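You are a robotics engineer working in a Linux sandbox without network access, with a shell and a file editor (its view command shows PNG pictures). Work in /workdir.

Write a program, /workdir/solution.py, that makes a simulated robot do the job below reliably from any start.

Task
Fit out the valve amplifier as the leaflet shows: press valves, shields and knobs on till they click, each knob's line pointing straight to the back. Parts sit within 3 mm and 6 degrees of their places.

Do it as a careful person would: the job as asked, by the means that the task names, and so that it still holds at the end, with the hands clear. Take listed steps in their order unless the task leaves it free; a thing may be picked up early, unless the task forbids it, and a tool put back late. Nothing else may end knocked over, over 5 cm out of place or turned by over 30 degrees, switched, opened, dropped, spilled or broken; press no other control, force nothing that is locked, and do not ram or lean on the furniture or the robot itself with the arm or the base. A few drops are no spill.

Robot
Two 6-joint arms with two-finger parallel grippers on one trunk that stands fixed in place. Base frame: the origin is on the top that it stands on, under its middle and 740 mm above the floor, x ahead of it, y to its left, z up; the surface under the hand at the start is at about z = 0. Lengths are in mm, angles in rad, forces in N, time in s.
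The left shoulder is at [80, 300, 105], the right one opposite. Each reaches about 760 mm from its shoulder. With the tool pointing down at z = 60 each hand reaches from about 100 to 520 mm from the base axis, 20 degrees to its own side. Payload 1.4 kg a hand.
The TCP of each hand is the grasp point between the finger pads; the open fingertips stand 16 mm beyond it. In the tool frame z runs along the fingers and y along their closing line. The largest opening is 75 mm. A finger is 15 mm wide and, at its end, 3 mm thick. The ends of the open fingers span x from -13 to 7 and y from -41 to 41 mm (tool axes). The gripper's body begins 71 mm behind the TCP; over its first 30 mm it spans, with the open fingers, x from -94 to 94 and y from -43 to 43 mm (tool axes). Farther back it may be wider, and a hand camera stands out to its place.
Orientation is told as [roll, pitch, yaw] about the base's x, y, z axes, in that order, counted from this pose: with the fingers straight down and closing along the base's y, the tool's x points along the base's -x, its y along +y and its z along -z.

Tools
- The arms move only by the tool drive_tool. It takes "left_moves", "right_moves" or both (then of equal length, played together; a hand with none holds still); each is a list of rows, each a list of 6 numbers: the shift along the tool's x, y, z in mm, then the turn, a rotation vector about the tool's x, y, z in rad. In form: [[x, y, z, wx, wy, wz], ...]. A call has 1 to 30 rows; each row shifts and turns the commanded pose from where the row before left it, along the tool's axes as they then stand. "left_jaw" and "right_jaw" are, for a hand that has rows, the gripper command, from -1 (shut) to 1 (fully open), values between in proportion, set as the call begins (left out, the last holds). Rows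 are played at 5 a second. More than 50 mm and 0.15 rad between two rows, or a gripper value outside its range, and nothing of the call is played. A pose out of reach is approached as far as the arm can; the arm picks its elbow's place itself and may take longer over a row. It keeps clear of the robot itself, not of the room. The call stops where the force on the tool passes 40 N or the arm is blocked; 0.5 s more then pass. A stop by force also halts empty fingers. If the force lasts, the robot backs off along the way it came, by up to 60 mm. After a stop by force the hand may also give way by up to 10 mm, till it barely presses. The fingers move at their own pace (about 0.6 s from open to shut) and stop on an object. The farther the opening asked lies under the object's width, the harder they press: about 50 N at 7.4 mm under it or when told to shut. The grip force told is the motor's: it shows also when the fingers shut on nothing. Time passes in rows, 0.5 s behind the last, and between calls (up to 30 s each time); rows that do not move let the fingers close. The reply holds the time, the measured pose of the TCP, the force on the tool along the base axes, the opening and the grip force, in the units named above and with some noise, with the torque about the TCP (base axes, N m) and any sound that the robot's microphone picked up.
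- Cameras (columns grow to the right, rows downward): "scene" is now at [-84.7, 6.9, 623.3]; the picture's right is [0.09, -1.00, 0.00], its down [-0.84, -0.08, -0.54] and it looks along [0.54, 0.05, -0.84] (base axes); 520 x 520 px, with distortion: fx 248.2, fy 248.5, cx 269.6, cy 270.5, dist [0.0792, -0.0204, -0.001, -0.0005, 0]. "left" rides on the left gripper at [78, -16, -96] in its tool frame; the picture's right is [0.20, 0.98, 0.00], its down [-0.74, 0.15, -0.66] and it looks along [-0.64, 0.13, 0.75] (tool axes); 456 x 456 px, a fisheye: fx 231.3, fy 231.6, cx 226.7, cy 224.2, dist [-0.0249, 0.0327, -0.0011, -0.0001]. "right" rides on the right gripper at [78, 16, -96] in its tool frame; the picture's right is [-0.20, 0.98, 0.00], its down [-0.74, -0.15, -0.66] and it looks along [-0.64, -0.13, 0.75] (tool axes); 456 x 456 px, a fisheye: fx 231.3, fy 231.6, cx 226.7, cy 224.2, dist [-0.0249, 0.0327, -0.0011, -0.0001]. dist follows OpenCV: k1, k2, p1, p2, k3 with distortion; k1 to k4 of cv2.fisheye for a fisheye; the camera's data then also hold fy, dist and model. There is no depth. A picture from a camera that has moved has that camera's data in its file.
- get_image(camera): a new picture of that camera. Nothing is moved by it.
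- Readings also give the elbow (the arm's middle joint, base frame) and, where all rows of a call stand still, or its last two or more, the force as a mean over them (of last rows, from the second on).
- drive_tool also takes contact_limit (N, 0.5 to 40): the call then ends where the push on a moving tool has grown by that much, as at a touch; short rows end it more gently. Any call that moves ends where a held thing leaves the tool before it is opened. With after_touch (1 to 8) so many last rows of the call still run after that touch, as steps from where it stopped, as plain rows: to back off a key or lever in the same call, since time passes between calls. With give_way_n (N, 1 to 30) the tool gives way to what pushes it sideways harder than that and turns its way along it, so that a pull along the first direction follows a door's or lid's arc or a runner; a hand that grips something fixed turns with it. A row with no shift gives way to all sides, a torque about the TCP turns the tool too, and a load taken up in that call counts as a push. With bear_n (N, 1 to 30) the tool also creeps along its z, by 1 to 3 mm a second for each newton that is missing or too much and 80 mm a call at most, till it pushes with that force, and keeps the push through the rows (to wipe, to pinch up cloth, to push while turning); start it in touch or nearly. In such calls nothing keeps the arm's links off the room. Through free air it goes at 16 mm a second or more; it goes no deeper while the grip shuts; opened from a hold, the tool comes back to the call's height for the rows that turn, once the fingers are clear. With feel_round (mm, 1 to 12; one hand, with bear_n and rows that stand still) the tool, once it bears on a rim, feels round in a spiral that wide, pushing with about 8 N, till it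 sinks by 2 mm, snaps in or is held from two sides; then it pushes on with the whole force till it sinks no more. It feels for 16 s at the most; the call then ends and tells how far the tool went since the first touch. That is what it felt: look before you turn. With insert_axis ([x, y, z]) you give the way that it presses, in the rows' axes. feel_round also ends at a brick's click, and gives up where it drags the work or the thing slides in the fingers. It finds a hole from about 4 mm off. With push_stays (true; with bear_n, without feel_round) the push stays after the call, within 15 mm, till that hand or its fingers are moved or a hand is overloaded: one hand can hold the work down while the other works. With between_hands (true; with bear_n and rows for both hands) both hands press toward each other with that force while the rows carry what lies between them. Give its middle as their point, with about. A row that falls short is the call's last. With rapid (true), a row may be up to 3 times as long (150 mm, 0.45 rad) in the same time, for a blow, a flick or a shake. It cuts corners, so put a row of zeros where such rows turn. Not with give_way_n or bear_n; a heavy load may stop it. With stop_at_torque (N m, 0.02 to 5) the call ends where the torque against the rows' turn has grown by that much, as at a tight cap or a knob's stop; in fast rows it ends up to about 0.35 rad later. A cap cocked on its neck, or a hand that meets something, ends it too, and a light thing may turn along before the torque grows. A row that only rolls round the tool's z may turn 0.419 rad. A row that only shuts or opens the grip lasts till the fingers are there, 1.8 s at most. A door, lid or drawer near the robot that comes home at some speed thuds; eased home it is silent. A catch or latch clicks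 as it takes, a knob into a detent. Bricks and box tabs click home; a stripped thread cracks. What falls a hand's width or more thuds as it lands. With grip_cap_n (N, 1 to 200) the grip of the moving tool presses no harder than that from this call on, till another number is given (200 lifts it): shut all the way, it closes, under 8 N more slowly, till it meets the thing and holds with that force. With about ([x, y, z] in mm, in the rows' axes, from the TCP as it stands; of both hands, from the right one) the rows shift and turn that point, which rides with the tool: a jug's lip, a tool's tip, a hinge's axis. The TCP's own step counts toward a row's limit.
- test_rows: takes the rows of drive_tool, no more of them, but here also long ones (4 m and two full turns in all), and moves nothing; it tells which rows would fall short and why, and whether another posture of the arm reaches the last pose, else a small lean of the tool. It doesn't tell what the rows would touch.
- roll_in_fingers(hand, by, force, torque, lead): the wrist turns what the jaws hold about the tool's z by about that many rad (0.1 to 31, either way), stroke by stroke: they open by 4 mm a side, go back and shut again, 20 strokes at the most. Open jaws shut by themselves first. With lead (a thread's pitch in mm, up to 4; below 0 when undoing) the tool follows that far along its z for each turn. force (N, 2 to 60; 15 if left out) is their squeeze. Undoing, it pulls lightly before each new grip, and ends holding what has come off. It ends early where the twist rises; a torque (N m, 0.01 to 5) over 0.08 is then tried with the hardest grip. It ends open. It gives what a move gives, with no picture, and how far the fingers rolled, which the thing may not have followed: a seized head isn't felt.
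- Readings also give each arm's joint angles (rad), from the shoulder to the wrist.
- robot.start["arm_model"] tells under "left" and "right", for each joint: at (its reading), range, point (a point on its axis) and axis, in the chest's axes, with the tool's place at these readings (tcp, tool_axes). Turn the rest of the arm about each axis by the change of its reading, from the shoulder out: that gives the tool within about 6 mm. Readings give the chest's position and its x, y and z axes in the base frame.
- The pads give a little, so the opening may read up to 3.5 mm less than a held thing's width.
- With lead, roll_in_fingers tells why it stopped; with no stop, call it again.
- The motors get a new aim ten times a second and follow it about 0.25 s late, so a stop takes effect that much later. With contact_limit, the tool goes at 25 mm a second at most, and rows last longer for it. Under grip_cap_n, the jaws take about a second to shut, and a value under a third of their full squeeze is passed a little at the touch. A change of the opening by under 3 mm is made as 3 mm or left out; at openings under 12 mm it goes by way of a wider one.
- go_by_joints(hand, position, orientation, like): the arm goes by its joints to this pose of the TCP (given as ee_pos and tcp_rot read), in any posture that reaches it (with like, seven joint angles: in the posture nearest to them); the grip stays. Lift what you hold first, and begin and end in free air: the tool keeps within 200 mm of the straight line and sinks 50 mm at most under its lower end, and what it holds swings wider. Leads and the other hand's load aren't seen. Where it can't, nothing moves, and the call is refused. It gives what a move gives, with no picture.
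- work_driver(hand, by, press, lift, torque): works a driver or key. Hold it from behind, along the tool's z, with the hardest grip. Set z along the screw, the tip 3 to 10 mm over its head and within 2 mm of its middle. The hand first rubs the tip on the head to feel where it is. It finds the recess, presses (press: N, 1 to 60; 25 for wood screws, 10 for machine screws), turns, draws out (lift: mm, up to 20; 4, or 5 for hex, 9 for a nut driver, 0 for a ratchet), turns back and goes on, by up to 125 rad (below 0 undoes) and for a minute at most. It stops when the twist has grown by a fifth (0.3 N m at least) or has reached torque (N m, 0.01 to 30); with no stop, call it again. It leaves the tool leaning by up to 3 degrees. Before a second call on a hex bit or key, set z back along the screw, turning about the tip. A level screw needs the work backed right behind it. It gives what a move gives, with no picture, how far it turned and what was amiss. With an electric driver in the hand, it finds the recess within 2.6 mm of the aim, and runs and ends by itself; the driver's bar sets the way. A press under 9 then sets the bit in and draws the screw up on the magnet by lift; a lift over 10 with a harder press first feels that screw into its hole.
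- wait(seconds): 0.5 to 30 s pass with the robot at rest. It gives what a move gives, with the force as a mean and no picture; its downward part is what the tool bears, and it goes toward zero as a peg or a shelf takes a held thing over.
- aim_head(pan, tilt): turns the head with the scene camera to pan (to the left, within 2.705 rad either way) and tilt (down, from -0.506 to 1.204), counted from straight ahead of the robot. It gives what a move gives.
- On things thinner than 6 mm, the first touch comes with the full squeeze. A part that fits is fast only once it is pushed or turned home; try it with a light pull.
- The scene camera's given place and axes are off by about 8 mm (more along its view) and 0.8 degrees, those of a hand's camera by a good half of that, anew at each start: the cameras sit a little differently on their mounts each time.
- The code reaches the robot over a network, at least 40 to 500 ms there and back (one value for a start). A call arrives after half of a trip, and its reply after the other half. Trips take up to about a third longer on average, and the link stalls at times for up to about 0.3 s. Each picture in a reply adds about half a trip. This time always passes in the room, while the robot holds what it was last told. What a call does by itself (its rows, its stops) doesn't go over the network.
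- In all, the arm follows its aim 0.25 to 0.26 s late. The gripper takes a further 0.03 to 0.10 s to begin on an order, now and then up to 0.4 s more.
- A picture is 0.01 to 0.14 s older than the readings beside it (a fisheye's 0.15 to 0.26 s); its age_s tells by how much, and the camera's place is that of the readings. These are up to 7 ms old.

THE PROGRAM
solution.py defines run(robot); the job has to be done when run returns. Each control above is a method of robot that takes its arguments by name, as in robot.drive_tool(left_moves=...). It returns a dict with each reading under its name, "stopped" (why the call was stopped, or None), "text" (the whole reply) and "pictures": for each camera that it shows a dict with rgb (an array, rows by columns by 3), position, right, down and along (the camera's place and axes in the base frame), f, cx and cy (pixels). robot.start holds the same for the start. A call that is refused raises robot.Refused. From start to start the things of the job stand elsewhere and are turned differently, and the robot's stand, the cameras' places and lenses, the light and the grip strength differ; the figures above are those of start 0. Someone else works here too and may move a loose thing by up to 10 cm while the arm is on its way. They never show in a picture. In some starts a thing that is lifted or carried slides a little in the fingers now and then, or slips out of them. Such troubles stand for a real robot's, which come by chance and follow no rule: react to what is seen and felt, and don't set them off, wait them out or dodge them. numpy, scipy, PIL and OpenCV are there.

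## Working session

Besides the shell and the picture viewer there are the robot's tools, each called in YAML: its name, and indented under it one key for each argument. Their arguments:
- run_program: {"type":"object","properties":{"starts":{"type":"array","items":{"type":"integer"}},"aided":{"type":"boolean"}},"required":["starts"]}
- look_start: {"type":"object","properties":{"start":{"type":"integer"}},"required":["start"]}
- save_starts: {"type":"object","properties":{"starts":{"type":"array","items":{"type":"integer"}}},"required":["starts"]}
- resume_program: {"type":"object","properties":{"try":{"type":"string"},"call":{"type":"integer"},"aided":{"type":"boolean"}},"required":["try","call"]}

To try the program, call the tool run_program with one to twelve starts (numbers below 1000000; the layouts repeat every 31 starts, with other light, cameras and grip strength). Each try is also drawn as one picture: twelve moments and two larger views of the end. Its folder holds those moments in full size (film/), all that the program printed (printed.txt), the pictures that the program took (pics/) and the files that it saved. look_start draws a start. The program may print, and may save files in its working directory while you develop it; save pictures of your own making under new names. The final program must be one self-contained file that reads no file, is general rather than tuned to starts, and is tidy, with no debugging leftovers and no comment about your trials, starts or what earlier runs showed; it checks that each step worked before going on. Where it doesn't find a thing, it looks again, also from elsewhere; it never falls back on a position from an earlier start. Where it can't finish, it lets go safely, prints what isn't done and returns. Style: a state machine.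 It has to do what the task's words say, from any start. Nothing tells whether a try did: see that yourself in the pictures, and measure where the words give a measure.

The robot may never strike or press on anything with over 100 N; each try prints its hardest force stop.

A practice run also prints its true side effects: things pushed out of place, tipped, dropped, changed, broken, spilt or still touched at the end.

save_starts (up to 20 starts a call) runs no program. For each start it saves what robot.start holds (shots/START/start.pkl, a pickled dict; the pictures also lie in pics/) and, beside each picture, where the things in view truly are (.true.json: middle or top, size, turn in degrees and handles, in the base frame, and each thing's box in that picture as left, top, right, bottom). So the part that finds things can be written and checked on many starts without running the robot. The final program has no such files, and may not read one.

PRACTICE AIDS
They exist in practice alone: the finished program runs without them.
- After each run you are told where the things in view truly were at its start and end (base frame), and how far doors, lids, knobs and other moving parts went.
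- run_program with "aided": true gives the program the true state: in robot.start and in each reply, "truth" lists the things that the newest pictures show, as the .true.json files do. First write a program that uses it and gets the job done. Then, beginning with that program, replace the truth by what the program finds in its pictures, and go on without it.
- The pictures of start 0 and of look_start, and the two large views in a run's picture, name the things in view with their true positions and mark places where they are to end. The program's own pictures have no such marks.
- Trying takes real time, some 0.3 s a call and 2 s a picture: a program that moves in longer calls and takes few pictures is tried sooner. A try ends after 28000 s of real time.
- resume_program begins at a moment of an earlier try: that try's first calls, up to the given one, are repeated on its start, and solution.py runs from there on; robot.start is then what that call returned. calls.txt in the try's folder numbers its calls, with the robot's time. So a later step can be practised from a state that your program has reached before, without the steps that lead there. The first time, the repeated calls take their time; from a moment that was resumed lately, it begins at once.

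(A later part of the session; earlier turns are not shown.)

```bash
cd /workdir && cat src/a_geometry.py src/e_parts.py
```

```text
import base64
import copy
import zlib
from collections import namedtuple
from contextlib import suppress
from itertools import chain, islice

import cv2
import numpy as np
from scipy.optimize import least_squares
from scipy.spatial.transform import Rotation

DEG = np.pi / 180
EX, EY, EZ = np.eye(3)


# ---------------------------------------------------------------- geometry

def rot(v):
    return cv2.Rodrigues(np.asarray(v, float))[0]


def rotvec(R):
    return Rotation.from_matrix(R).as_rotvec()


def pose(R=np.eye(3), p=(0, 0, 0)):
    R, p = np.asarray(R, float), np.asarray(p, float)
    T = np.zeros(np.broadcast_shapes(R.shape[:-2], p.shape[:-1]) + (4, 4))
    T[..., :3, :3], T[..., :3, 3], T[..., 3, 3] = R, p, 1
    return T


def inv(T):
    R = np.swapaxes(T[..., :3, :3], -1, -2)
    return pose(R, -(R @ T[..., :3, 3:])[..., 0])


def apply(T, X):
    return np.asarray(X, float) @ np.swapaxes(T[..., :3, :3], -1, -2) + T[..., None, :3, 3] \
        if T.ndim > 2 else np.asarray(X, float) @ T[:3, :3].T + T[:3, 3]


def moved(T, shift):
    return pose(T[..., :3, :3], T[..., :3, 3] + shift)


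def nudged(T, x):
    """T turned by the rotation vector x[:3] and shifted by x[3:], in its own axes."""
    return T @ pose(rot(x[:3]), x[3:])


def norm(v):
    return np.sqrt(np.square(v).sum(-1))


def unit(v):
    v = np.asarray(v, float)
    return v / (norm(v)[..., None] + 1e-12)


def wrap(angle):
    return (angle + np.pi) % (2 * np.pi) - np.pi


def turn(axis, angle):
    """Rotations about a coordinate axis (0, 1 or 2) for an array of angles."""
    c, s = np.cos(angle), np.sin(angle)
    i, j = (axis + 1) % 3, (axis + 2) % 3
    R = np.zeros(np.shape(angle) + (3, 3))
    R[..., axis, axis], R[..., i, i], R[..., j, j], R[..., i, j], R[..., j, i] = 1, c, c, -s, s
    return R


def frame_along(axis, hint=(0.8, 0.6, 0)):
    """Rotations that take z to the given axes, and x as near to the hint as can be."""
    y = unit(np.cross(axis, hint))
    return np.stack([np.cross(y, axis), y, axis], -1)


def swing(a, b):
    """The least rotation that takes the direction a to b."""
    normal = np.cross(a, b)
    return rot(unit(normal) * np.arctan2(norm(normal), a @ b))


# ---------------------------------------------------------------- kinematics
# Joints: azimuth, shoulder, elbow, wrist pitch, wrist yaw, roll; the frame sits under the arm's base axis.

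SIDE = {'left': 1.0, 'right': -1.0}
DOWN = np.diag([-1.0, 1.0, -1.0])
JOINT_AXIS = (2, 1, 1, 1, 2, 0)
JOINT_AT = np.array([[0, 0, 0], [20, 0, 105], [0, 0, 264], [245, 0, 60], [74, 0, 0], [0, 0, 0]], float)
JOINT_LOW = np.array([-2.3, -1.535, -0.95, -1.535, -1.3, -2.059])
JOINT_HIGH = np.array([2.3, 2.059, 1.483, 1.535, 1.3, 2.059])
FLANGE = pose([[0, 0, 1], [0, 1, 0], [-1, 0, 0]], [166.3, 0, -44])
LINK_MASSES = [(1, (0, 0, 189), 1.4), (2, (177, 0, 43), 0.9), (3, (74, 0, 0), 0.45), (4, (35, 0, 0), 0.35),
               (5, (76, 0, -4), 0.6)]


def links(q):
    """Frames of the six links and of the tool, for joint angles (..., 6)."""
    T, frames = np.eye(4), []
    for i in range(6):
        T = T @ pose(turn(JOINT_AXIS[i], q[..., i]), JOINT_AT[i])
        frames.append(T)
    return np.stack(frames + [T @ FLANGE], -3)


def joint_axes(frames):
    return np.stack([frames[..., i, :3, JOINT_AXIS[i]] for i in range(6)], -2)


def jacobian(frames, point):
    """Rows 0 to 2: how the joints move a point that rides on the tool; rows 3 to 5: how they turn it."""
    axes = joint_axes(frames)
    return np.swapaxes(np.concatenate([np.cross(axes, point[..., None, :] - frames[..., :6, :3, 3]), axes], -1), -1, -2)


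def gravity_torque(frames):
    axes, torque = joint_axes(frames), 0
    for link, at, mass in LINK_MASSES:
        lever = (frames[..., link, :3, :] @ [*at, 1])[..., None, :] - frames[..., :6, :3, 3]
        torque = torque + (np.arange(6) <= link) * (axes * np.cross(lever, -9.81e-3 * mass * EZ)).sum(-1)
    return torque


def solve_joints(T):
    """Joint angles for tool poses (..., 4, 4); where a pose is out of reach, the elbow is out of range."""
    upper, fore, bend = 264.0, np.hypot(245, 60), np.arctan2(60, 245)
    x, z = T[..., :3, 0], T[..., :3, 2]
    wrist = T[..., :3, 3] - 166.3 * z - 44.0 * x - 105 * EZ
    azimuth = np.arctan2(wrist[..., 1], wrist[..., 0])
    axes = turn(2, azimuth)
    out, side = axes[..., 0], axes[..., 1]
    yaw = np.arcsin(np.clip((z * side).sum(-1), -1, 1))
    pitch = np.arctan2(-z[..., 2], (z * out).sum(-1))
    normal = out * np.sin(pitch)[..., None] + EZ * np.cos(pitch)[..., None]
    roll = np.arctan2((x * np.cross(normal, z)).sum(-1), -(x * normal).sum(-1))
    reach, height = norm(wrist[..., :2]) - 20 - 74 * np.cos(pitch), wrist[..., 2] + 74 * np.sin(pitch)
    span = np.hypot(reach, height)
    cosine = (upper ** 2 + span ** 2 - fore ** 2) / (2 * upper * span)
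    shoulder = np.arctan2(reach, height) - np.arccos(np.clip(cosine, -1, 1))
    slope = np.arctan2(upper * np.cos(shoulder) - height, reach - upper * np.sin(shoulder)) + bend
    return np.stack([azimuth, shoulder, slope - shoulder, pitch - slope, yaw, roll], -1)


def joint_margin(q):
    return np.minimum(q - JOINT_LOW, JOINT_HIGH - q).min(-1)


def tool_axes(heading, tilt=0.0, lean=0.0):
    """Fingers down with the camera behind, facing heading; tilt swings them forward, lean to the left."""
    heading, tilt, lean = np.broadcast_arrays(heading, tilt, lean)
    return turn(2, heading) @ turn(0, lean) @ turn(1, -tilt) @ DOWN


def camera_mount(side):
    along, right = unit([-0.6433, 0.1332 * side, 0.7539]), np.array([0.203 * side, 0.9792, 0])
    right = unit(right - along * (along @ right))
    return pose(np.column_stack([right, np.cross(along, right), along]), [78.25, -16.2 * side, -96.1])


# ---------------------------------------------------------------- cameras

def given_pose(picture):
    u, _, vt = np.linalg.svd(np.column_stack([picture['right'], picture['down'], picture['along']]))
    return pose(u @ vt, picture['position'])


def sample(image, uv, method=cv2.INTER_LINEAR):
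    uv = np.asarray(uv, np.float32)
    flat = uv.reshape(-1, 2)
    padded = np.concatenate([flat, np.zeros((-len(flat) % 512, 2), np.float32)]).reshape(-1, 512, 2)
    values = cv2.remap(image, padded, None, method).reshape(-1, *image.shape[2:])
    return values[:len(flat)].reshape(uv.shape[:-1] + image.shape[2:])


class View:
    """A picture, with its lens and the pose T of its camera."""

    def __init__(self, picture, T):
        self.rgb, self.T = np.asarray(picture['rgb']), T
        self.focal = np.array([picture['f'], picture['fy']])
        self.centre = np.array([picture['cx'], picture['cy']])
        self.dist = np.asarray(picture['dist'], float)
        self.fisheye = picture['model'] == 'fisheye'
        self.level = np.log(self.rgb[::4, ::4] + np.float32(10)).mean()

    @property
    def eye(self):
        return self.T[:3, 3]

    def within(self, frame):
        """The same view, told in another frame."""
        view = copy.copy(self)
        view.T = inv(frame) @ self.T
        return view

    def project(self, X, T=None):
        T = self.T if T is None else T
        c, k = (np.asarray(X, float) - T[:3, 3]) @ T[:3, :3], self.dist
        if self.fisheye:
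            r = norm(c[..., :2]) + 1e-9
            t = np.arctan2(r, c[..., 2])
            t2 = np.minimum(t * t, 2.5)
            ab = c[..., :2] * (t * (1 + t2 * (k[0] + t2 * (k[1] + t2 * (k[2] + t2 * k[3])))) / r)[..., None]
        else:
            ab = c[..., :2] / np.maximum(c[..., 2:], 1e-3)
            r2 = np.minimum(np.square(ab).sum(-1, keepdims=True), 3.0)
            tangential = k[[3, 2]]
            ab = ab * (1 + r2 * (k[0] + r2 * (k[1] + r2 * k[4])) + 2 * (ab @ tangential)[..., None]) + r2 * tangential
        return ab * self.focal + self.centre

    def rays(self, uv):
        ab, k = (np.asarray(uv, float) - self.centre) / self.focal, self.dist
        if self.fisheye:
            r = norm(ab)[..., None] + 1e-9
            t = r
            for _ in range(6):
                t2 = t * t
                t = r / (1 + t2 * (k[0] + t2 * (k[1] + t2 * (k[2] + t2 * k[3]))))
            d = np.concatenate([ab / r * np.sin(t), np.cos(t)], -1)
        else:
            ab = cv2.undistortPoints(ab.reshape(-1, 1, 2), np.eye(3), k).reshape(ab.shape)
            d = unit(np.concatenate([ab, np.ones_like(ab[..., :1])], -1))
        return d @ self.T[:3, :3].T

    def on_plane(self, uv, z):
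        d = self.rays(uv)
        return self.eye + d * (z - self.eye[2]) / d[..., 2:]

    def inside(self, uv, border=4):
        within = ((uv > border) & (uv < self.rgb.shape[0] - 1 - border)).all(-1)
        return within & (norm(uv - self.centre) < 268 - border) if self.fisheye else within


# ---------------------------------------------------------------- the parts

SPINS = pose(turn(2, np.arange(0, 360, 10) * DEG))


class Grip:
    """Grasps of one width, as poses of the tool in a part's frame, with what they cost and whether they suit a seat."""

    def __init__(self, width, force, grasps, costs, fitting):
        self.width, self.force, self.grasps, self.costs, self.fitting = width, force, SPINS @ grasps[:, None], costs, fitting


def grip_across(width, heights):
    height, tilt, depth = (g.ravel() for g in np.meshgrid(heights, np.arange(-180, 180, 7.5) * DEG, (0, 6, 11)))
    return Grip(width, 50, pose(tool_axes(0, tilt), height[:, None] * EZ) @ pose(p=3 * EX - depth[:, None] * EZ),
                0.15 * depth + 0.08 * np.abs(height - heights[0]) + 3 * np.square(tilt - 0.1).clip(max=1),
                (height - (16 - depth) * np.cos(tilt) - 7.5 * np.abs(np.sin(tilt)) > 5.4) & (np.abs(tilt) < 68 * DEG))


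def grip_by_ends(length):
    side, depth = (g.ravel() for g in np.meshgrid((-1, 1), (5, 8, 11)))
    return Grip(length, 12, pose(turn(0, side * np.pi / 2), length / 2 * EZ) @ pose(p=2 * EX - depth[:, None] * EZ),
                0.15 * depth, side == 0)


class Kind:
    """A kind of part. Its frame sits in its foot, with z along its axis and, on a knob, x along its line.

    width is what the fingers meet at the given heights. Above its seat, the foot is carried at lift and lands on a
    rim at entry; if it has found its way in, the trial push takes it below sunk. A push of snap takes it home, and after
    one of least it stands well enough to be let go and taken again."""

    def __init__(self, name, length, radius, width, heights, levels, pushes):
        self.name, self.length, self.radius = name, length, radius
        (self.lift, self.entry, self.sunk), (self.trial, self.least, self.snap) = levels, pushes
        self.across, self.by_ends = grip_across(width, heights), grip_by_ends(length) if length < 68 else None


RECTIFIER = Kind('rectifier', 89, 19, 37, (52, 58), (22, 11, 10), (12, 15, 26))
POWER = Kind('power valve', 85, 16, 29.5, (56, 48, 66), (22, 11, 10), (12, 15, 26))
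PREAMP = Kind('preamp valve', 58, 10.5, 21, (36, 28, 44, 20), (18, 7.5, 6.5), (17, 20, 20))
SHIELD = Kind('shield', 62, 14, 28, (44, 32, 53, 18), (66, 6, 4.5), (9, 0, 25))
KNOB = Kind('knob', 18, 13.5, 21, (11.5, 13.5, 15.5), (24, 13, 11), (0, 22, 22))
KINDS = [RECTIFIER, POWER, PREAMP, SHIELD, KNOB]


class Part:
    def __init__(self, kind, T, tries=0):
        self.kind, self.T, self.tries = kind, T, tries

    @property
    def axis(self):
        return self.T[:3, 2]

    @property
    def ends(self):
        return apply(self.T, [[0, 0, 0], [0, 0, self.kind.length]])

    @property
    def centre(self):
        return self.ends.mean(0)

    @property
    def tilt(self):
        return np.arccos(np.clip(self.T[2, 2], -1, 1))

    def placed(self, centre, axis):
        R = swing(self.axis, axis) @ self.T[:3, :3]
        return Part(self.kind, pose(R, centre - self.kind.length / 2 * axis))

    def changed(self, change):
        return Part(self.kind, change @ self.T)

    def spun(self, angle):
        return Part(self.kind, self.T @ pose(turn(2, angle)))

    def flipped(self):
        return Part(self.kind, self.T @ pose(turn(0, np.pi), self.kind.length * EZ))

    def stands_at(self, seat):
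        return self.kind is seat.kind and self.tilt < 15 * DEG and norm((self.ends[0] - seat.ends[0])[:2]) < 6

    def solid(self):
        return Rod(*self.ends, self.kind.radius)

    def blocks(self, seat):
        return self.solid().distance(seat.balls()[:, :3]).min() < seat.kind.radius

    def balls(self):
        r, length = self.kind.radius, self.kind.length
        return np.column_stack([apply(self.T, np.outer(np.linspace(0.6 * r, length - 0.6 * r, 5), EZ)), [r] * 5])


def seats(kind, places, height):
    return [Part(kind, pose(p=[x, y, DECK + height])) for x, y, _ in places]


# The leaflet's steps; within each, the seats that are farthest from the parts come first.
STEPS = [seats(RECTIFIER, LARGE_SOCKETS[:1], 0.5), seats(POWER, LARGE_SOCKETS[:0:-1], 0.5),
         seats(PREAMP, SMALL_SOCKETS[::-1], 0), seats(SHIELD, SMALL_SOCKETS, 1), seats(KNOB, SHAFTS, 2)]
SEATS = [seat for step in STEPS for seat in step]
```

```bash
cd /workdir && cat src/g_plan.py src/f_table.py
```

```text
# ---------------------------------------------------------------- planning

BACK_OFF = 48.0
HARDEST_PUSH = 34.0
COST_OF_REGRASP = 9.0


def backed(T, distance=BACK_OFF):
    return T @ pose(p=-distance * EZ)


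def room_at(space, tool, lift):
    """For tool poses (n, 4, 4): about the least room in mm, up to 9, while the hand comes, goes and lifts."""
    least, left = np.full(len(tool), 9.0), np.arange(len(tool))
    for T in (tool, backed(tool), moved(tool, lift * EZ), backed(tool, 20), moved(tool, lift / 2 * EZ)):
        if len(left):
            q = space.arm.readings_for(T[left])
            hand, room = space.gaps(q)
            hand = (hand + 3 * (space.hand[:, 3] < 3.2)).min(1)
            least[left] = np.min([least[left], 100 * (joint_margin(q) - 0.04), hand, room], 0)
            left = left[least[left] > 0]
    return least


class Plan:
    """An arm takes a part with a grasp (the tool in the part's frame) to a goal, its seat or a resting place."""

    def __init__(self, planner, cost, arm, grasp, goal, goal_grasp):
        self.part, self.grip, self.opening = planner.part, planner.grip, planner.opening
        self.cost, self.arm, self.grasp = cost, arm, grasp
        self.goal, self.goal_tool, self.seat = goal, goal.T @ goal_grasp, goal if goal in SEATS else None


class Costs:
    """What it costs an arm to hold a part at a place, for lack of room and, at a seat, of strength; by grasp and spin.

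    The values take the room for granted until a grasp has been checked."""

    def __init__(self, space, place, grasps, least_push):
        self.space, self.place, self.grasps, self.checked = space, place, grasps, np.zeros(len(grasps), bool)
        arm, kind, tool = space.arm, place.kind, place.T @ grasps
        bulk = space.hand[space.hand[:, 3] > 12]
        able = (tool[..., 2, 2] < 0) & ((tool[..., 2, :3] @ bulk[:, :3].T - bulk[:, 3]).min(-1) + tool[..., 2, 3] > 0)
        q = solve_joints(inv(arm.cal.base) @ tool[able])
        costs = np.where(joint_margin(q) > 0, 1.4, np.inf)
        if place in SEATS:
            q, foot = arm.readings_for(tool[able][costs < np.inf]), place.ends[0]
            limit, leads = arm.push_limit(q, foot), np.abs(arm.push_lead(q, foot, kind.snap)[:, 3:]).clip(max=0.25)
            costs[costs < np.inf] += np.where(limit < least_push, np.inf, COST_OF_REGRASP * (limit < kind.snap + 2)) \
                + 8 * leads.sum(1) + 10 * (0.3 - joint_margin(q)).clip(0)
        self.values = np.full(able.shape, np.inf, np.float32)
        self.values[able] = costs

    def check(self, rows):
        new = np.zeros_like(self.checked)
        new[rows] = ~self.checked[rows]
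        new, self.checked = new[:, None] & (self.values < np.inf), self.checked | new
        room = room_at(self.space, self.place.T @ self.grasps[new], self.place.kind.lift if self.place in SEATS else 24)
        self.values[new] += np.where(room > 0, 14 / (room.clip(0) + 1) - 1.4, np.inf)


class Planner:
    """Plans for one part, taken with a grip whose fingers are that far open; each arm has a list of obstacles."""

    def __init__(self, table, obstacles, part, grip, opening, rng):
        self.table, self.part, self.kind, self.grip, self.opening, self.rng = table, part, part.kind, grip, opening, rng
        self.spaces, self.known = {arm: Space(arm, solids, opening) for arm, solids in obstacles.items()}, {}
        self.liking = grip.costs[:, None] + rng.uniform(0, 2 * max(part.tries - 2, 0), grip.grasps.shape[:2])

    def costs(self, arm, place):
        if (arm, place) not in self.known:
            least = self.kind.snap if self.part.stands_at(place) else self.kind.least + 1
            self.known[arm, place] = Costs(self.spaces[arm], place, self.grip.grasps, least)
        return self.known[arm, place]

    def leg(self, arm, part, goal, checked=True):
        """The best plan with one grasp at both places. The spin is kept for a knob's seat and for a part that is there."""
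        start, end = self.costs(arm, part), self.costs(arm, goal)
        keyed = goal in SEATS and (self.kind is KNOB or part.stands_at(goal))
        fixed = self.liking + np.where(self.grip.fitting | (goal not in SEATS), 0, np.inf)[:, None]
        while True:
            total = fixed + start.values + (end.values if keyed else end.values.min(1, keepdims=True))
            best = total.min(1).argsort()[:12]
            grasp, spin = best[0], total[best[0]].argmin()
            if not checked or total[grasp, spin] == np.inf or start.checked[grasp] and end.checked[grasp]:
                grasps, cost = self.grip.grasps[grasp], total[grasp, spin] + norm(part.centre - arm.cal.base[:3, 3]) / 100
                return Plan(self, cost, arm, grasps[spin], goal, grasps[spin if keyed else end.values[grasp].argmin()])
            start.check(best)
            end.check(best[(start.values[best] < np.inf).any(1)])

    def direct(self, seats, part, checked=True):
        """The best plan to one of the seats, of which the first are preferred."""
        plans = [(self.leg(arm, part, seat, checked), k) for k, seat in enumerate(seats) for arm in self.spaces]
        return min(plans, key=lambda pair: pair[0].cost + 2 * pair[1])[0]

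    def resting_places(self, arm):
        """Free places within easy reach, with the part upright if it can stand, else lying."""
        kind, rng, things = self.kind, self.rng, self.table.things(self.part)
        tilts = [90] if kind not in (SHIELD, KNOB) else [0, 0, 0, 90] if kind is SHIELD else [0, 0, 30, 30, 90]
        for _ in range(3000):
            spot = arm.cal.base[:3, 3] * [1, 1, 0] + turn(2, rng.uniform(-1.1, 1.1)) @ [rng.uniform(220, 420), 0, 0]
            tilt = rng.choice(tilts) * DEG
            height = self.table.ground(spot) + kind.radius * np.sin(tilt)
            place = Part(kind, pose(turn(2, rng.uniform(-np.pi, np.pi)) @ turn(1, tilt), spot + height * EZ))
            if height < DECK and self.table.has_room_for(place, things):
                yield place

    def by_way_of_rest(self, then, seats, count):
        """The first leg of the best way over a resting place, with the cost of the whole; the planner then plans the second."""
        def way(arm, place, checked):
            first = self.leg(arm, self.part, place, checked)
            if first.cost < np.inf:
                first.cost += min(then.direct(seats, place, checked).cost, 60 + 10 * place.tilt + norm(place.centre) / 50) - 4
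            for planner in (self, then):
                planner.known = {key: costs for key, costs in planner.known.items() if key[1] is not place}
            return first

        for arm in self.spaces:
            self.costs(arm, self.part).check(slice(None))
        arms = [arm for arm in self.spaces if (self.costs(arm, self.part).values < np.inf).any()]
        hopes = [way(arm, place, False) for arm in arms for place in islice(self.resting_places(arm), count)]
        best = None
        for k, hope in enumerate(sorted(hopes, key=lambda plan: plan.cost)):
            if hope.cost + 2 + 0.4 * k < (best.cost if best else np.inf):
                plan = way(hope.arm, hope.goal, True)
                best = min(plan, best or plan, key=lambda plan: plan.cost)
        return best

    def onward(self, plan, grasp, goals):
        """The plan anew for the part as it is now held, to the first of the goals that it can be brought to; or None."""
        for goal in goals:
            grasps = (SPINS[:1] if self.kind is KNOB and goal in SEATS else SPINS) @ grasp
            likeness = ((goal.T @ grasps)[:, :3, :3] * plan.goal_tool[:3, :3]).sum((1, 2))
            costs = Costs(self.spaces[plan.arm], goal, grasps[None], self.kind.least - 1)
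            costs.check([0])
            costs = costs.values[0] + 6 * np.sqrt((3 - likeness).clip(0))
            if costs.min() < np.inf:
                return Plan(self, costs.min(), plan.arm, grasp, goal, grasps[costs.argmin()])
        return None


def viewpoints(arm, obstacles, target, rng, distance, steepness, avoid=(), count=6000):
    """Joint angles and camera places from which an arm sees a target, ahead of its fingers and unhidden."""
    up = rng.uniform(steepness, 1, count)
    towards = (turn(2, rng.uniform(-np.pi, np.pi, count)) @ np.stack([np.sqrt(1 - up ** 2), 0 * up, up], 1)[..., None])[..., 0]
    eyes = target + towards * rng.uniform(*distance, (count, 1))
    axes = frame_along(-towards, rng.normal(size=(count, 3)))
    axes = axes @ turn(1, rng.uniform(-0.25, 0.25, count)) @ turn(0, -rng.uniform(0.3, 0.6, count))
    tool = pose(axes, eyes) @ inv(arm.cal.mount)
    kept = np.flatnonzero(joint_margin(solve_joints(inv(arm.cal.base) @ tool)) > 0.12)[:600]
    if not len(kept):
        return np.zeros((0, 6)), np.zeros((0, 3))
    q, eyes = arm.readings_for(tool[kept]), eyes[kept]
    clear = (Space(arm, [*obstacles, *avoid]).clearances(q).min(1) > 22) & unhidden(eyes, target, obstacles)
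    return q[clear], eyes[clear]


def ahead(cameras, point):
    """Whether cameras (n, 4, 4) have a point well inside their picture, and clear of their own fingers."""
    local = ((point - cameras[:, :3, 3])[:, None] @ cameras[:, :3, :3])[:, 0]
    across, down = unit(local[:, :2]).T * np.arctan2(norm(local[:, :2]), local[:, 2])
    return (np.maximum(np.abs(across), np.abs(down)) < 0.9) & (np.hypot(across, down) < 1.0) & (down < -0.2)


def watching_posts(arm, solids, taken, around, part, known, rng):
    """Joint angles and directions from which an arm sees a part and the print best, unlike the known directions.

    The arm keeps clear of the solids and of the room that is taken; what stands around may hide the part."""
    space, foot = Space(arm, [*solids, *taken]), part.ends[0]

    def worth(q):
        free, value = space.clearances(q).min(1) > 22, np.zeros(len(q))
        if free.any():
            cameras = arm.cal.frames(q[free])[:, 6] @ arm.cal.mount
            eyes = cameras[:, :3, 3]
            shown = sum(share * ahead(cameras, point) * unhidden(eyes, point, around, 0.06) for share, point in
                        zip((4, 2, 1, 1), foot + np.outer((0.05, 0.3, 0.6, 0.9), part.ends[1] - foot)))
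            lettering = sum(ahead(cameras, point) * unhidden(eyes, point, around)
                            for point in PATCHES[::2, :3] * [1, 1, 0] + (DECK + 3) * EZ)
            towards = unit(eyes - foot)
            novelty = np.min([norm(np.cross(towards, other)) for other in known], 0)
            value[free] = (shown + 0.5) * (lettering.clip(max=8) + 0.1) * novelty / norm(eyes - foot).clip(150) * \
                np.sqrt(norm(towards[:, :2]) * towards[:, 2].clip(0.01, 0.55))
        return value

    q = viewpoints(arm, solids, foot, rng, (200, 360), 0.25, taken, 16000)[0]
    if len(q):
        q = q[np.argsort(-worth(q))[:6]]
        for reach in np.geomspace(0.15, 0.04, 7):
            steps = rng.normal(size=(len(q), 40, 6)) * reach * [0.5, 0.7, 0.7, 1.2, 1, 1.5] * (np.arange(40) > 0)[:, None]
            values = worth((q[:, None] + steps).reshape(-1, 6)).reshape(len(q), -1)
            q = q + steps[np.arange(len(q)), values.argmax(1)]
        q = q[np.argsort(-values.max(1))]
    return zip(q, unit((arm.cal.frames(q)[:, 6] @ arm.cal.mount)[:, :3, 3] - foot))


# ---------------------------------------------------------------- what is on the table

BOARD, BOARD_HALF = 9.0, np.array([80, 95])
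COLLARS = [(np.array([x, y, BOARD]), radius) for x, radius in ((42, 15), (-28, 11)) for y in (-62, 0, 62)]
TILES = level_grid((-165, -440), (165, 440), 110, 0.0).reshape(-1, 3)
# Where parts that haven't been found yet may be.
UNSEEN = [block([-200, -480, 0], [200, 450, 64]), block([-85, 195, 0], [85, 395, 100]), block([-97, -171, 0], [96, 171, 95])]


def locate_board(views, side):
    """The pose of the wooden board on one side of the amplifier, or None."""
    def outline(x, y):
        outside = np.maximum(np.abs(x) - BOARD_HALF[0], np.abs(y) - BOARD_HALF[1])
        return np.sign(-outside) * (np.abs(outside) < 10)

    grid, total, weights = level_grid((-150, 295 * side - 160), (150, 295 * side + 160), 2.0, BOARD), 0, 1e-9
    for view in views:
        pixels = view.project(grid)
        r, g, b = np.moveaxis(np.log(sample(view.rgb, pixels) + np.float32(4)), -1, 0)
        weight = view.inside(pixels) * (g > view.level - 0.6) * (r - g < 0.65) * unit(view.eye - grid)[..., 2] ** 8
        total, weights = total + weight * (r - g), weights + weight
    score, T = best_outline(total / weights, grid, outline, BOARD_HALF + 26, np.arange(-12, 12.1, 1))
    return T if score > 0.15 else None


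def crossings(kind, finds):
    """Parts of a kind where the finds of two views cross, those that most views agree on first."""
    shares, _, views, rays = zip(*[find for find in finds if find.kind is kind])
    eyes, rays = np.array([view.eye for view in views])[:, None], np.array(rays)
    i, j = np.nonzero(np.triu(norm(eyes - eyes[:, 0]) > 30))
    normal = np.cross(rays[i], rays[j])
    p, q = (eyes[a] + rays[a] * ((np.cross(eyes[j] - eyes[i], rays[b]) * normal).sum(-1) / (norm(normal) ** 2 + 1e-9))[..., None]
            for a, b in ((i, j), (j, i)))
    ends = (p + q) / 2
    ends = ends[(norm(p - q).max(1) < 7) & (np.abs(norm(ends[:, 1] - ends[:, 0]) - kind.length) < 5 + 0.15 * kind.length)
                & (ends[..., 2].min(1) > -12) & (ends[..., 2].min(1) < DECK + 60)]
    agreement = np.reshape([norm(np.cross(pair - eyes, rays)).max(1) < 6 for pair in ends], (-1, len(rays))) * shares
    votes = sum(agreement[:, [other is view for other in views]].max(1) for view in set(views))
    return [Part(kind, np.eye(4)).placed((foot + top) / 2, unit(top - foot)) for foot, top in ends[np.argsort(-votes)]]


class Table:
    """What is known of the things round the amplifier."""

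    def __init__(self, world):
        self.fixed = AMPLIFIER + LEADS + [LEAFLET, Rod(*apply(inv(world), [[-15, 0, 0], [-85, 0, 620]]), 70)]
        self.boards, self.loose, self.fitted, self.mistaken = {}, [], [], []

    def things(self, but=None):
        collars = [Rod(*apply(self.boards[1], [at, at + 12 * EZ]), radius) for at, radius in COLLARS if 1 in self.boards]
        return self.fixed + collars + [part.solid() for part in self.loose + self.fitted if part is not but]

    def solids(self, but=None):
        return self.things(but) + [Box(T @ pose(p=BOARD / 2 * EZ), [*BOARD_HALF, BOARD / 2]) for T in self.boards.values()]

    def ground(self, point):
        if (np.abs(point[:2]) < [96, 171]).all():
            return DECK
        return BOARD * any((np.abs(apply(inv(T), point)[:2]) < BOARD_HALF).all() for T in self.boards.values())

    def has_room_for(self, place, things):
        """Whether a place is on one level, and well clear of the things."""
        ends, radius = place.ends, place.kind.radius
        rim = (ends[:, None] + (radius + 14) * SPINS[::9, :3, 0]).reshape(-1, 3)
        return (np.abs(ends[:, :2]) < [190, 385]).all() and gaps(ends * [1, 1, 0] + 50 * EZ, 0, things, 60).min() > 36 and \
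            all(thing.distance(ends).min() > radius + 20 for thing in things) and len(set(map(self.ground, rim))) == 1

    def lacking(self, *kinds):
        return sum(seat.kind in kinds for seat in SEATS) - sum(part.kind in kinds for part in self.loose + self.fitted)

    def plain_views(self, part, views):
        """Those of the views that should show a part well."""
        solids = [solid for solid in self.solids(part) if solid.distance(part.centre) > 0]
        return [view for view in views if shows(view, part.centre, 270) and view.inside(view.project(part.ends), 20).all() and
                unhidden(view.eye, part.balls()[1::2, :3], solids + [view.hand]).all()]

    def settled(self, part, views):
        """The part as the views show it, and their support; one that is nearly upright or level rests just so."""
        part, support = refined(part, views, (25, 25, 25, 10, 10, 10), 4)
        kind, floor = part.kind, self.ground(part.centre)
        if part.tilt < (13 if kind is KNOB else 7) * DEG:
            axis, height = EZ, floor + kind.length / 2
        elif abs(part.axis[2]) < 0.08 and kind is not KNOB:
            axis, height = unit(part.axis * [1, 1, 0]), floor + kind.radius
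        else:
            return part, support
        if floor < DECK and abs(part.centre[2] - height) < 6:
            return refined(part.placed([*part.centre[:2], height], axis), views, (0.05, 0.05, 10, 5, 5, 0.05), 1)
        return part, support

    def any_way_up(self, part, views):
        """Like settled, but a part that isn't upright is also tried end for end, and a knob upright.

        Also tells by how much support the best way beats any that is unlike it."""
        ways = [self.settled(part, views)]
        part = ways[0][0]
        if part.tilt > 40 * DEG:
            ways.append(self.settled(part.flipped(), views))
        if part.kind is KNOB and part.tilt > 1 * DEG:
            ways.append(self.settled(part.placed(part.centre, EZ), views))
        part, support = max(ways, key=lambda way: way[1].sum())
        return part, support, support.sum() - max([0] + [s.sum() for other, s in ways if other.axis @ part.axis < 0.7])

    def finds_in(self, view):
        """What looks like a part in a view, each thing once."""
        finds, kept = [], []
        for target in [tile + (self.ground(tile) + 25) * EZ for tile in TILES]:
            if shows(view, target, 310):
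                for up in frame_along(unit(target - view.eye), EZ) @ turn(2, np.arange(0, 360, 40) * DEG) @ EX:
                    finds += Cut(view, target, up, (192, 192)).finds()
        for find in sorted(finds, key=lambda find: -find.share):
            if all(norm(find.rays - other.rays).max() > 0.03 for other in kept if other.kind is find.kind):
                kept.append(find)
        return kept[:40]

    def find_parts(self, finds, views, lenient=False):
        """Adds those of the parts that are still lacking which several of the views agree on."""
        found = []
        for kind in [kind for kind in KINDS if self.lacking(kind) and any(find.kind is kind for find in finds)]:
            known = self.loose + self.fitted + ([] if lenient else self.mistaken)
            tried = [part.centre for part in known if part.kind is kind]
            enough = len(tried) + self.lacking(kind) + 3
            for guess in crossings(kind, finds):
                if len(tried) < enough and all(norm(guess.centre - centre) > 1.2 * kind.radius for centre in tried):
                    tried.append(guess.centre)
                    near = sorted((v for v in views if shows(v, guess.centre)), key=lambda v: norm(v.eye - guess.centre))[:6]
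                    part, support, _ = self.any_way_up(guess, near)
                    if np.sort(support)[:-1].sum() > (0.3 if lenient else 0.6) and -5 < part.centre[2] - self.ground(part.centre) < 65:
                        found.append((support.sum() / (len(support) + 3), part))
        for _, part in sorted(found, key=lambda pair: -pair[0]):
            if self.lacking(part.kind) and all(other.solid().distance(part.centre) > 3 for other in self.loose + self.fitted
                                               if (other.kind, part.kind) != (PREAMP, SHIELD)):
                self.loose.append(part)
```

```bash
cd /workdir && cat src/f_sight.py; cat dev/spy.py; cat dev/notes.sh
```

```text
# ---------------------------------------------------------------- seeing parts
# A small convolutional network looks at cuts of a picture, scaled to PIXEL mm. It answers to parts that stand about
# upright in the cut: each cell of 4 by 4 pixels tells which kind of part it lies on, where that part's foot and top
# are, and how unsure it is of these four numbers.

PIXEL = 0.8
DILATIONS = ((1, 1), (2, 2), (4, 1), (1, 2), (2, 1), (1, 1))
BLOCK = [(432, 48), (48, 48)]
LAYERS = [(108, 24), (96, 48), *BLOCK, (192, 48), *BLOCK * 7, (48, 14)]


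def neighbours(x, step=(1, 1)):
    (height, width, _), (down, across) = x.shape, step
    x = np.pad(x, ((down, down), (across, across), (0, 0)))
    return np.concatenate([x[i * down:, j * across:][:height, :width] for i in range(3) for j in range(3)], -1)


def halved(x):
    return np.concatenate([x[i::2, j::2] for i in (0, 1) for j in (0, 1)], -1)


def network(x, weights):
    layers = iter(weights)

    def dense(x):
        matrix = next(layers)
        return (x.reshape(-1, x.shape[-1]) @ matrix[1:] + matrix[0]).reshape(*x.shape[:2], -1)

    def residual(x, step=(1, 1)):
        return x + dense(np.maximum(dense(neighbours(x, step)), 0))

    fine = residual(dense(halved(np.maximum(dense(neighbours(halved(x))), 0))))
    coarse = dense(halved(np.maximum(fine, 0)))
    for step in DILATIONS:
        coarse = residual(coarse, step)
    return dense(np.maximum(residual(fine + coarse.repeat(2, 0).repeat(2, 1)), 0))


def cell_grid(shape, step, pad=0):
    rows, columns = ((np.arange(-pad, size // step + pad) + 0.5) * step - size / 2 for size in shape)
    return PIXEL * np.stack(np.meshgrid(columns, rows), -1)


Find = namedtuple('Find', 'share kind view rays')


class Cut:
    """What the network makes of a view round a target. Places in a cut are in mm, on a plane through the target."""

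    def __init__(self, view, target, up, shape, mirrors=(1,)):
        along = unit(target - view.eye)
        right = unit(np.cross(along, up))
        self.view, self.target, self.axes = view, target, np.column_stack([right, np.cross(along, right), along])
        pixels = view.project(self.points(cell_grid(shape, 8, 1))).astype(np.float32)
        pixels = cv2.resize(pixels, None, fx=8, fy=8)[8:-8, 8:-8]
        image = np.log(cv2.remap(view.rgb, pixels, None, cv2.INTER_LINEAR) + np.float32(10)) - view.level
        y = np.concatenate([network(image[:, ::m], WEIGHTS)[:, ::m] * np.where(np.isin(range(14), (6, 8)), m, 1)
                            for m in mirrors]).reshape(-1, 14)
        odds = np.exp(y[:, :6] - y[:, :6].max(1, keepdims=True))
        odds = (odds / odds.sum(1, keepdims=True))[:, 1:]
        kept, cells = odds.sum(1) > 0.1, np.tile(cell_grid(shape, 4).reshape(-1, 1, 2), (len(mirrors), 1, 1))
        self.odds = odds[kept] / len(mirrors)
        self.votes = cells[kept] + 8 * PIXEL * y[kept, 6:10].reshape(-1, 2, 2)
        self.variances = np.square(PIXEL * np.exp(y[kept, 10:].clip(-2, 4))).reshape(-1, 2, 2)

    def points(self, places):
        return self.target + places @ self.axes[:, :2].T

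    def places(self, points):
        seen = (points - self.view.eye) @ self.axes
        return seen[..., :2] / seen[..., 2:] * norm(self.target - self.view.eye)

    def gather(self, kind, ends):
        """Where the cells that vote for about these ends put them, the variances, and how much of the part shows."""
        for reach in (11, 6, 3):
            miss = (np.square(self.votes - ends) / (reach ** 2 + 4 * self.variances)).sum((1, 2))
            share = self.odds[:, KINDS.index(kind)] * np.exp(-miss / 2)
            weights = share[:, None, None] / self.variances
            total = weights.sum(0) + 1e-4
            ends = ends + (weights * (self.votes - ends)).sum(0) / total
        radius = 0.85 * kind.radius
        area = radius * (np.pi * radius + 2 * norm(ends[1] - ends[0]) * max(1 - 1.2 * kind.radius / kind.length, 0.5))
        return ends, 12 / total + np.square([0.35, 0.7]), min(share.sum() * (4 * PIXEL) ** 2 / area, 1.0)

    def finds(self):
        """All that looks like a part."""
        for kind, odds in zip(KINDS, self.odds.T):
            votes, sureness = self.votes[odds > 0.4], 1 / self.variances[odds > 0.4].sum((1, 2))
            while len(votes) > 10:
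                first = votes[sureness.argmax()]
                ends, _, share = self.gather(kind, first)
                if share > 0.3:
                    yield Find(share, kind, self.view, unit(self.points(ends) - self.view.eye))
                others = np.minimum(*(norm((votes - e).mean(1)) for e in (first, ends))) > kind.radius
                votes, sureness = votes[others], sureness[others]


class Sighting:
    """Where a view shows the ends of a part that is expected about there."""

    def __init__(self, view, part):
        self.cut = Cut(view, part.centre, part.axis, (144, 80), (1, -1))
        self.ends, variances, self.share = self.cut.gather(part.kind, self.cut.places(part.ends))
        covariance = np.diag(variances.ravel() / min(2 * self.share + 1e-3, 1) ** 2) + view.doubt ** 2 * np.tile(np.eye(2), (2, 2))
        self.whiten = np.linalg.inv(np.linalg.cholesky(covariance))

    def misfit(self, ends):
        return self.whiten @ (self.cut.places(ends) - self.ends).ravel()


def shows(view, point, farthest=380):
    return 50 < norm(point - view.eye) < farthest and view.inside(view.project(point), 8)


def best_fit(misfit, x):
    return least_squares(lambda x: np.concatenate([x, *misfit(x)]), x, loss='soft_l1', f_scale=2, ftol=1e-3).x


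def refined(part, views, spread, rounds=3):
    """The part as the views show it, free to turn and shift by about spread; and each view's support."""
    frame, x, spread = pose(p=part.centre), np.zeros(6), np.multiply(spread, [DEG] * 3 + [1] * 3)
    local, views, support = part.changed(inv(frame)), [view for view in views if shows(view, part.centre)], np.zeros(0)
    for _ in range(rounds if views else 0):
        sightings, before = [Sighting(view, part) for view in views], part

        def misfit(x):
            ends = apply(nudged(frame, x * spread), local.ends)
            return [sighting.misfit(ends) for sighting in sightings]

        x = best_fit(misfit, x)
        part = local.changed(nudged(frame, x * spread))
        support = np.array([sighting.share for sighting in sightings]) / (1 + (norm(np.array(misfit(x))) / 6) ** 2)
        if norm(part.ends - before.ends).max() < 1:
            break
    return part, support


def line_angle(view, knob):
    """How far a knob's line is turned from the knob's x, and how much this reading is worth."""
    grey = view.rgb.mean(2, dtype=np.float32)

    def strips(angle, centre, along, across):
        axes = knob.T[:3, :3] @ turn(2, angle)[..., None, None, :, :]
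        points = centre + axes[..., 0] * along[:, None, None] + axes[..., 1] * across[:, None]
        return sample(grey, view.project(points), cv2.INTER_CUBIC).clip(0) + 6

    angles, across = np.arange(-180, 180, 5) * DEG, np.arange(-3.5, 3.6, 0.5)
    seen = np.log(strips(angles, knob.ends[1], np.arange(2.5, 8.6, 0.75), across))
    darkness = (np.minimum(seen[..., :-8], seen[..., 8:]) - (seen[..., 3:-5] + 2 * seen[..., 4:-4] + seen[..., 5:-3]) / 4).mean(1)
    k, j = np.unravel_index(darkness.argmax(), darkness.shape)
    angle, centre = angles[k], knob.ends[1] + knob.spun(angles[k]).T[:3, 1] * across[j + 4]
    along, across = np.arange(0, 11, 0.25), np.linspace(-2.3, 2.3, 21)
    for _ in range(5):
        seen = strips(angle, centre, along, across)
        flanks = seen[:, [0, -1]]
        ink = (1 - seen / np.linspace(*flanks.T, len(across)).T) * np.exp(-np.square(across / 0.9) / 2)
        usual = max(np.median(ink[10:35].sum(1)), 0.1)
        clean = (ink.sum(1) > 0.6 * usual) & (np.abs(np.log(flanks / np.median(flanks[10:35], 0))).max(1) < 0.3)
        weights = np.sqrt(np.convolve(np.convolve(clean, np.ones(5), 'same') > 4, np.ones(3), 'same') + 1e-6)
        slope, shift = np.polyfit(along, (1.5 * ink @ across / usual).clip(-1, 1), 1, w=weights)
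        centre, angle = centre + knob.spun(angle).T[:3, 1] * shift, angle + slope
    facing = unit(view.eye - knob.ends[1]) @ knob.axis
    return wrap(angle), facing ** 4 * (facing > 0.35 and darkness.max() > 0.25 and clean.sum() > 14)


def with_line(knob, views):
    """A knob with its x along the line that most of the views show, and how much their readings are worth."""
    angles, worth = np.array([(0.0, 1e-3)] + [line_angle(view, knob) for view in views if shows(view, knob.centre, 260)]).T
    apart = wrap(angles - angles[:, None])
    weights = worth * (np.abs(apart) < 6 * DEG)
    k = weights.sum(1).argmax()
    return knob.spun(angles[k] + np.average(apart[k], weights=weights[k])), weights[k].sum()


class Hold:
    """How a part sits in the fingers, in the tool's frame: a guess, improved by all that was seen since it last slid.

    The watcher's views also tell how far the hand is from where it is taken to be; aimed is the part with that added."""

    def __init__(self, part):
        self.part = self.aimed = part
        self.loosen(2, 1.3)

    def loosen(self, angle, shift):
        """Takes the present estimate as the guess, good to so many degrees and mm."""
        part, askew = self.part, self.part.kind.length / 40 * DEG
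        self.guess = part.placed(part.centre * [1, 0, 1], unit(part.axis * [1, abs(part.axis[1]) > 4 * DEG, 1]))
        self.spread, self.own, self.outside = np.array([askew, angle * DEG, askew, shift, 0.7, shift]), [], {}

    def see(self, own, outside=None, post=0):
        """Takes in a view of the hand's own camera, and one from a post of the watcher."""
        doubt, outside, own = own.doubt, outside and outside.within(own.tool), own.within(own.tool)
        own.doubt = 0.3
        for attempt in range(3):
            before, latest = self.part, Sighting(own, self.part)
            if not attempt and latest.share < 0.4 and self.finds_turned(own, latest.share):
                continue
            if self.own and latest.share > 0.3 and norm(self.own[-1].misfit(latest.cut.points(latest.ends))) > 4.5:
                self.loosen(6, 2.5)
            if outside and shows(outside, self.part.centre):
                self.outside[post] = Sighting(outside, self.aimed)
            self.fit(self.own[-2:] + [latest], doubt)
            if norm(self.part.ends - before.ends).max() < 1:
                break
        self.own.append(latest)
        if self.part.kind is KNOB:
            angle, worth = line_angle(own, self.part)
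            angle *= (worth > 0) * (1 if abs(angle) > 10 * DEG else 0.3 * np.sqrt(worth))
            self.guess, self.part, self.aimed = (part.spun(angle) for part in (self.guess, self.part, self.aimed))

    def finds_turned(self, own, share):
        """Tries the part turned in the fingers, and end for end."""
        ways = [self.part.changed(pose(turn(1, angle * DEG))) for angle in (-50, -25, 25, 50)] + [self.part.flipped()]
        shares = [Sighting(own, way).share for way in ways]
        if max(shares) > share + 0.3:
            self.part = self.aimed = ways[np.argmax(shares)]
            self.loosen(12, 4)
        return max(shares) > share + 0.3

    def fit(self, own, doubt):
        def misfit(x):
            ends = apply(nudged(np.eye(4), x[:6] * self.spread), self.guess.ends)
            return [sighting.misfit(ends) / np.sqrt(len(own)) for sighting in own] + \
                [sighting.misfit(ends + doubt * x[6:]) for sighting in self.outside.values()]

        x = best_fit(misfit, np.zeros(9))
        self.part = self.guess.changed(nudged(np.eye(4), x[:6] * self.spread))
        self.aimed = self.part.changed(pose(p=doubt * x[6:]))


import pickle, time, traceback
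np.set_printoptions(precision=1, suppress=True, linewidth=200)
_print = print
def print(*a, end='\n'):
    with open('notes.txt', 'a') as f: f.write(' '.join(map(str, a)) + end)
class Enough(Exception): pass
MINUTES, CALLS = 45, 2800
class Spy(Job):
    def __init__(s, robot):
        super().__init__(robot); s.file = open('log.pkl', 'wb'); s.tag = ''; s.last = {}; s.now = 0; s.f = 0; s.calls = 0; s.t0 = time.time(); s.n = 0; s.truths = []
        s.rng = np.random.default_rng(int(abs(robot.start['pictures']['scene']['position'][0]) * 1000))
        get, drive, look, push = robot.get_image, robot.drive_tool, Arm.look, Arm.push
        def get_image(camera):
            s.calls += 1; s.last = get(camera=camera)
            if 'heard' in s.last['text']: print(' EYE', [l for l in s.last['text'].split('\n') if 'heard' in l], end='')
            return s.last
        sink = Arm.sink
        def sink_(a, p, h):
            down = h < apply(a.T, p)[2]; before = apply(a.T, p); sink(a, p, h)
            if s.tag == 'feel' and down: x = apply(a.T, p) - s.plan.seat.ends[0]; print(f' f({x[0]:.1f},{x[1]:.1f},{x[2]:.1f})', end='')
        Arm.sink = sink_
        def drive_tool(**k):
            s.calls += 1
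            if s.calls > CALLS or time.time() - s.t0 > 60 * MINUTES: raise Enough
            r = drive(**k); s.now = r['time_s']; heard = [l[7:] for l in r['text'].split('\n') if l.startswith('heard') and l[7:] != 'snap']
            if r['stopped'] or 'out of reach' in r['text']:
                a = s.arms['right_moves' in k]
                print(f'\n  !! {s.tag} t={s.now} #{s.n}', a.name, 'q', np.round(a.joints_in(r), 2).tolist(), 'F', r[a.name + '_ft_force'], 'f', round(s.f), '|', ' / '.join(l for l in r['text'].split('\n') if not l.startswith(('left_', 'right_', 'chest', 'head', 'time', 'stops so')) and 'joints allow' not in l)[:200].replace('the commanded pose is now the measured one', ''))
            elif heard: print(f' HEARD({heard[0]} {s.tag} #{s.n})', end='')
            return r
        def look_(a, pushing=False):
            v = look(a, pushing); s.log(v, pushing); return v
        def push_(a, T, p, f):
            s.f = f; push(a, T, p, f)
            if s.ear.clicked: print(f' SNAP {f:.0f}', end='')
        robot.get_image, robot.drive_tool, Arm.look, Arm.push = get_image, drive_tool, look_, push_
        for name in 'start calibrate survey search choose inspect make_plan pick lift carry line_up align feel press retry release leave put_down review recover'.split():
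            def state(name=name, f=getattr(s, name)):
                s.tag = name; r = f(); getattr(s, 'after_' + name, lambda: 0)(); return r
            state.__name__ = name; setattr(s, name, state)
    def after_start(s):
        w = s.arms[0].root @ inv(s.arms[0].cal.base); s.amp = np.round((w[:3, 3] - [35, 0, 0]) / 50) * 50 + [35, 0, 0]
    def log(s, v, pushing):
        v.truth = [t for t in s.last.get('truth', []) if t['name'] in NAMES]; s.n += 1
        s.truths = v.truth + s.truths[:600]; o = s.other(v.arm)
        pic = dict(s.last['pictures'][v.arm.name]); rgb = pic.pop('rgb')
        jpg = cv2.imencode('.jpg', np.asarray(rgb), [cv2.IMWRITE_JPEG_QUALITY, 95, cv2.IMWRITE_JPEG_SAMPLING_FACTOR, cv2.IMWRITE_JPEG_SAMPLING_FACTOR_444])[1].tobytes()
        pickle.dump(dict(pic=pic, jpg=jpg, T=v.T, tool=v.tool, cam=v.arm.name, tag=s.tag, truth=s.last.get('truth', []), patches=v.patches, amp=s.amp, q=v.arm.q, pushing=pushing, time=s.now, opening=v.arm.opening, spread=getattr(v, 'spread', None),
            others=np.concatenate([np.column_stack([c.points, c.radii * f]) for c, f in zip(o.solids(margin=0), (.8, .8, .8, .8, 1))]).astype('f'), loose=[(KINDS.index(p.kind), p.T) for p in s.table.loose],
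            held=(s.held.kind.name, s.held.T, s.plan.arm.name, s.plan.arm.T) if s.held else None), s.file); s.file.flush()
    def error(s, p, n=40):
        L = [t for t in s.truths[:n] if NAMES[t['name']] is p.kind]
        if not L: return np.zeros(3), '?'
        D = [norm(t['centre'] - s.amp - p.centre) for t in L]; t = L[next(i for i, d in enumerate(D) if d < min(D) + 12)]; d = p.centre - t['centre'] + s.amp
        return d, f"[{d[0]:.1f} {d[1]:.1f} {d[2]:.1f}] t{p.tilt / DEG:.0f}/{t['tilt']}" + (f" y{wrap(np.arctan2(p.T[1, 0], p.T[0, 0]) - (t['yaw'] + 90) * DEG) / DEG:.0f}" if p.kind is KNOB else '')
    def after_survey(s):
        print(f'\nSURVEY t={s.now:.0f} found', len(s.table.loose), 'lacking', [s.table.lacking(k) for k in KINDS], [(p.kind.name, p.centre.round(), s.error(p, 600)[1]) for p in s.table.loose if norm(s.error(p, 600)[0]) > 4], end='')
    def after_search(s): print(f'\nSEARCH t={s.now:.0f} #{s.n} lacking', [s.table.lacking(k) for k in KINDS], end='')
    def after_inspect(s): print(f'\n#{s.n} t{s.now:.0f}', s.part.kind.name[:6], s.part.centre.round().astype(int).tolist(), s.error(s.part)[1], end='')
    def after_make_plan(s):
        p = s.plan; g = p.grasp; print(f' {p.arm.name[0]}{p.cost:.0f}@{np.arctan2(-g[2, 0], -g[2, 2]) / DEG:.0f}', 'seat' if p.seat else f'rest{p.goal.tilt / DEG:.0f}', end='')
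    def after_carry(s): print('' if s.watcher else ' NOWATCH' if s.plan.seat else ' toRest', end='')
    def measure_held(s, *a, **k):
        old = s.held; s.seen = s.measure(*a, **k); d = norm(old.ends - s.held.ends).max()
        if d > 4: print(f' (shift {d:.0f} {s.tag})', end='')
        return s.seen
    def measure(s, *a, **k): return super().measure_held(*a, **k)
    def after_align(s): print(' | al', s.error(s.seen)[1], end='')
    def after_retry(s): print(' RETRY', end='')
    def after_leave(s): print(' LEFT', end='')
    def after_put_down(s): s.plan.arm.look(); print(' PUT', s.error(s.table.loose[-1])[1], end='')
    def after_release(s): print(' =>', s.error(s.plan.seat, 14)[1], end='')
    def after_review(s): print(f'\nREVIEW t={s.now:.0f}', [s.error(p, 60)[1] for p in s.table.fitted if p.kind is KNOB or norm(s.error(p, 60)[0]) > 1.8])
def run(robot):
    s = Spy(robot)
    try: s.run()
    except Enough: print('\nENOUGH fitted', len(s.table.fitted))
    except Exception: print(traceback.format_exc()); _print('CRASH')
    print(f'calls {s.calls} pictures {s.n} minutes {(time.time() - s.t0) / 60:.0f} cpu {time.process_time():.0f}')
for d in "$@"; do echo "=== $d"; sed -E -e 's/ \[-?0\.0 -?0\.0 -?0\.0\]//g' -e 's/Setback in/SB/' -e 's/(left|right) hand out of reach, approached as far as the arm can: row [0-9]+ \(row [0-9]+:/OOR/' -e 's/stopped in row [0-9]+ \((left|right) hand\): //' -e 's/the force on the tool passed its limit at/FORCE/' -e 's/ \(the readings are from after the stop\);//' -e 's/SB [a-z_]+: the (left|right) arm was stopped.*//' -e 's/there is no clear way for the/NOWAY/' -e 's/al \[-?0\.[0-6] -?0\.[0-6] -?0\.[0-9]\] t[01]\/[01]/al/g' -e 's/foot \[ ?-?0\.[0-9]? +-?0\.[0-9]? +([0-9.]+) ?\]/f\1/g' -e 's/ F \[[^]]*\]//' -e 's/; short by.*//' $d/notes.txt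 | grep -v '^ *$' | uniq | cut -c1-${W:-260}; done
```

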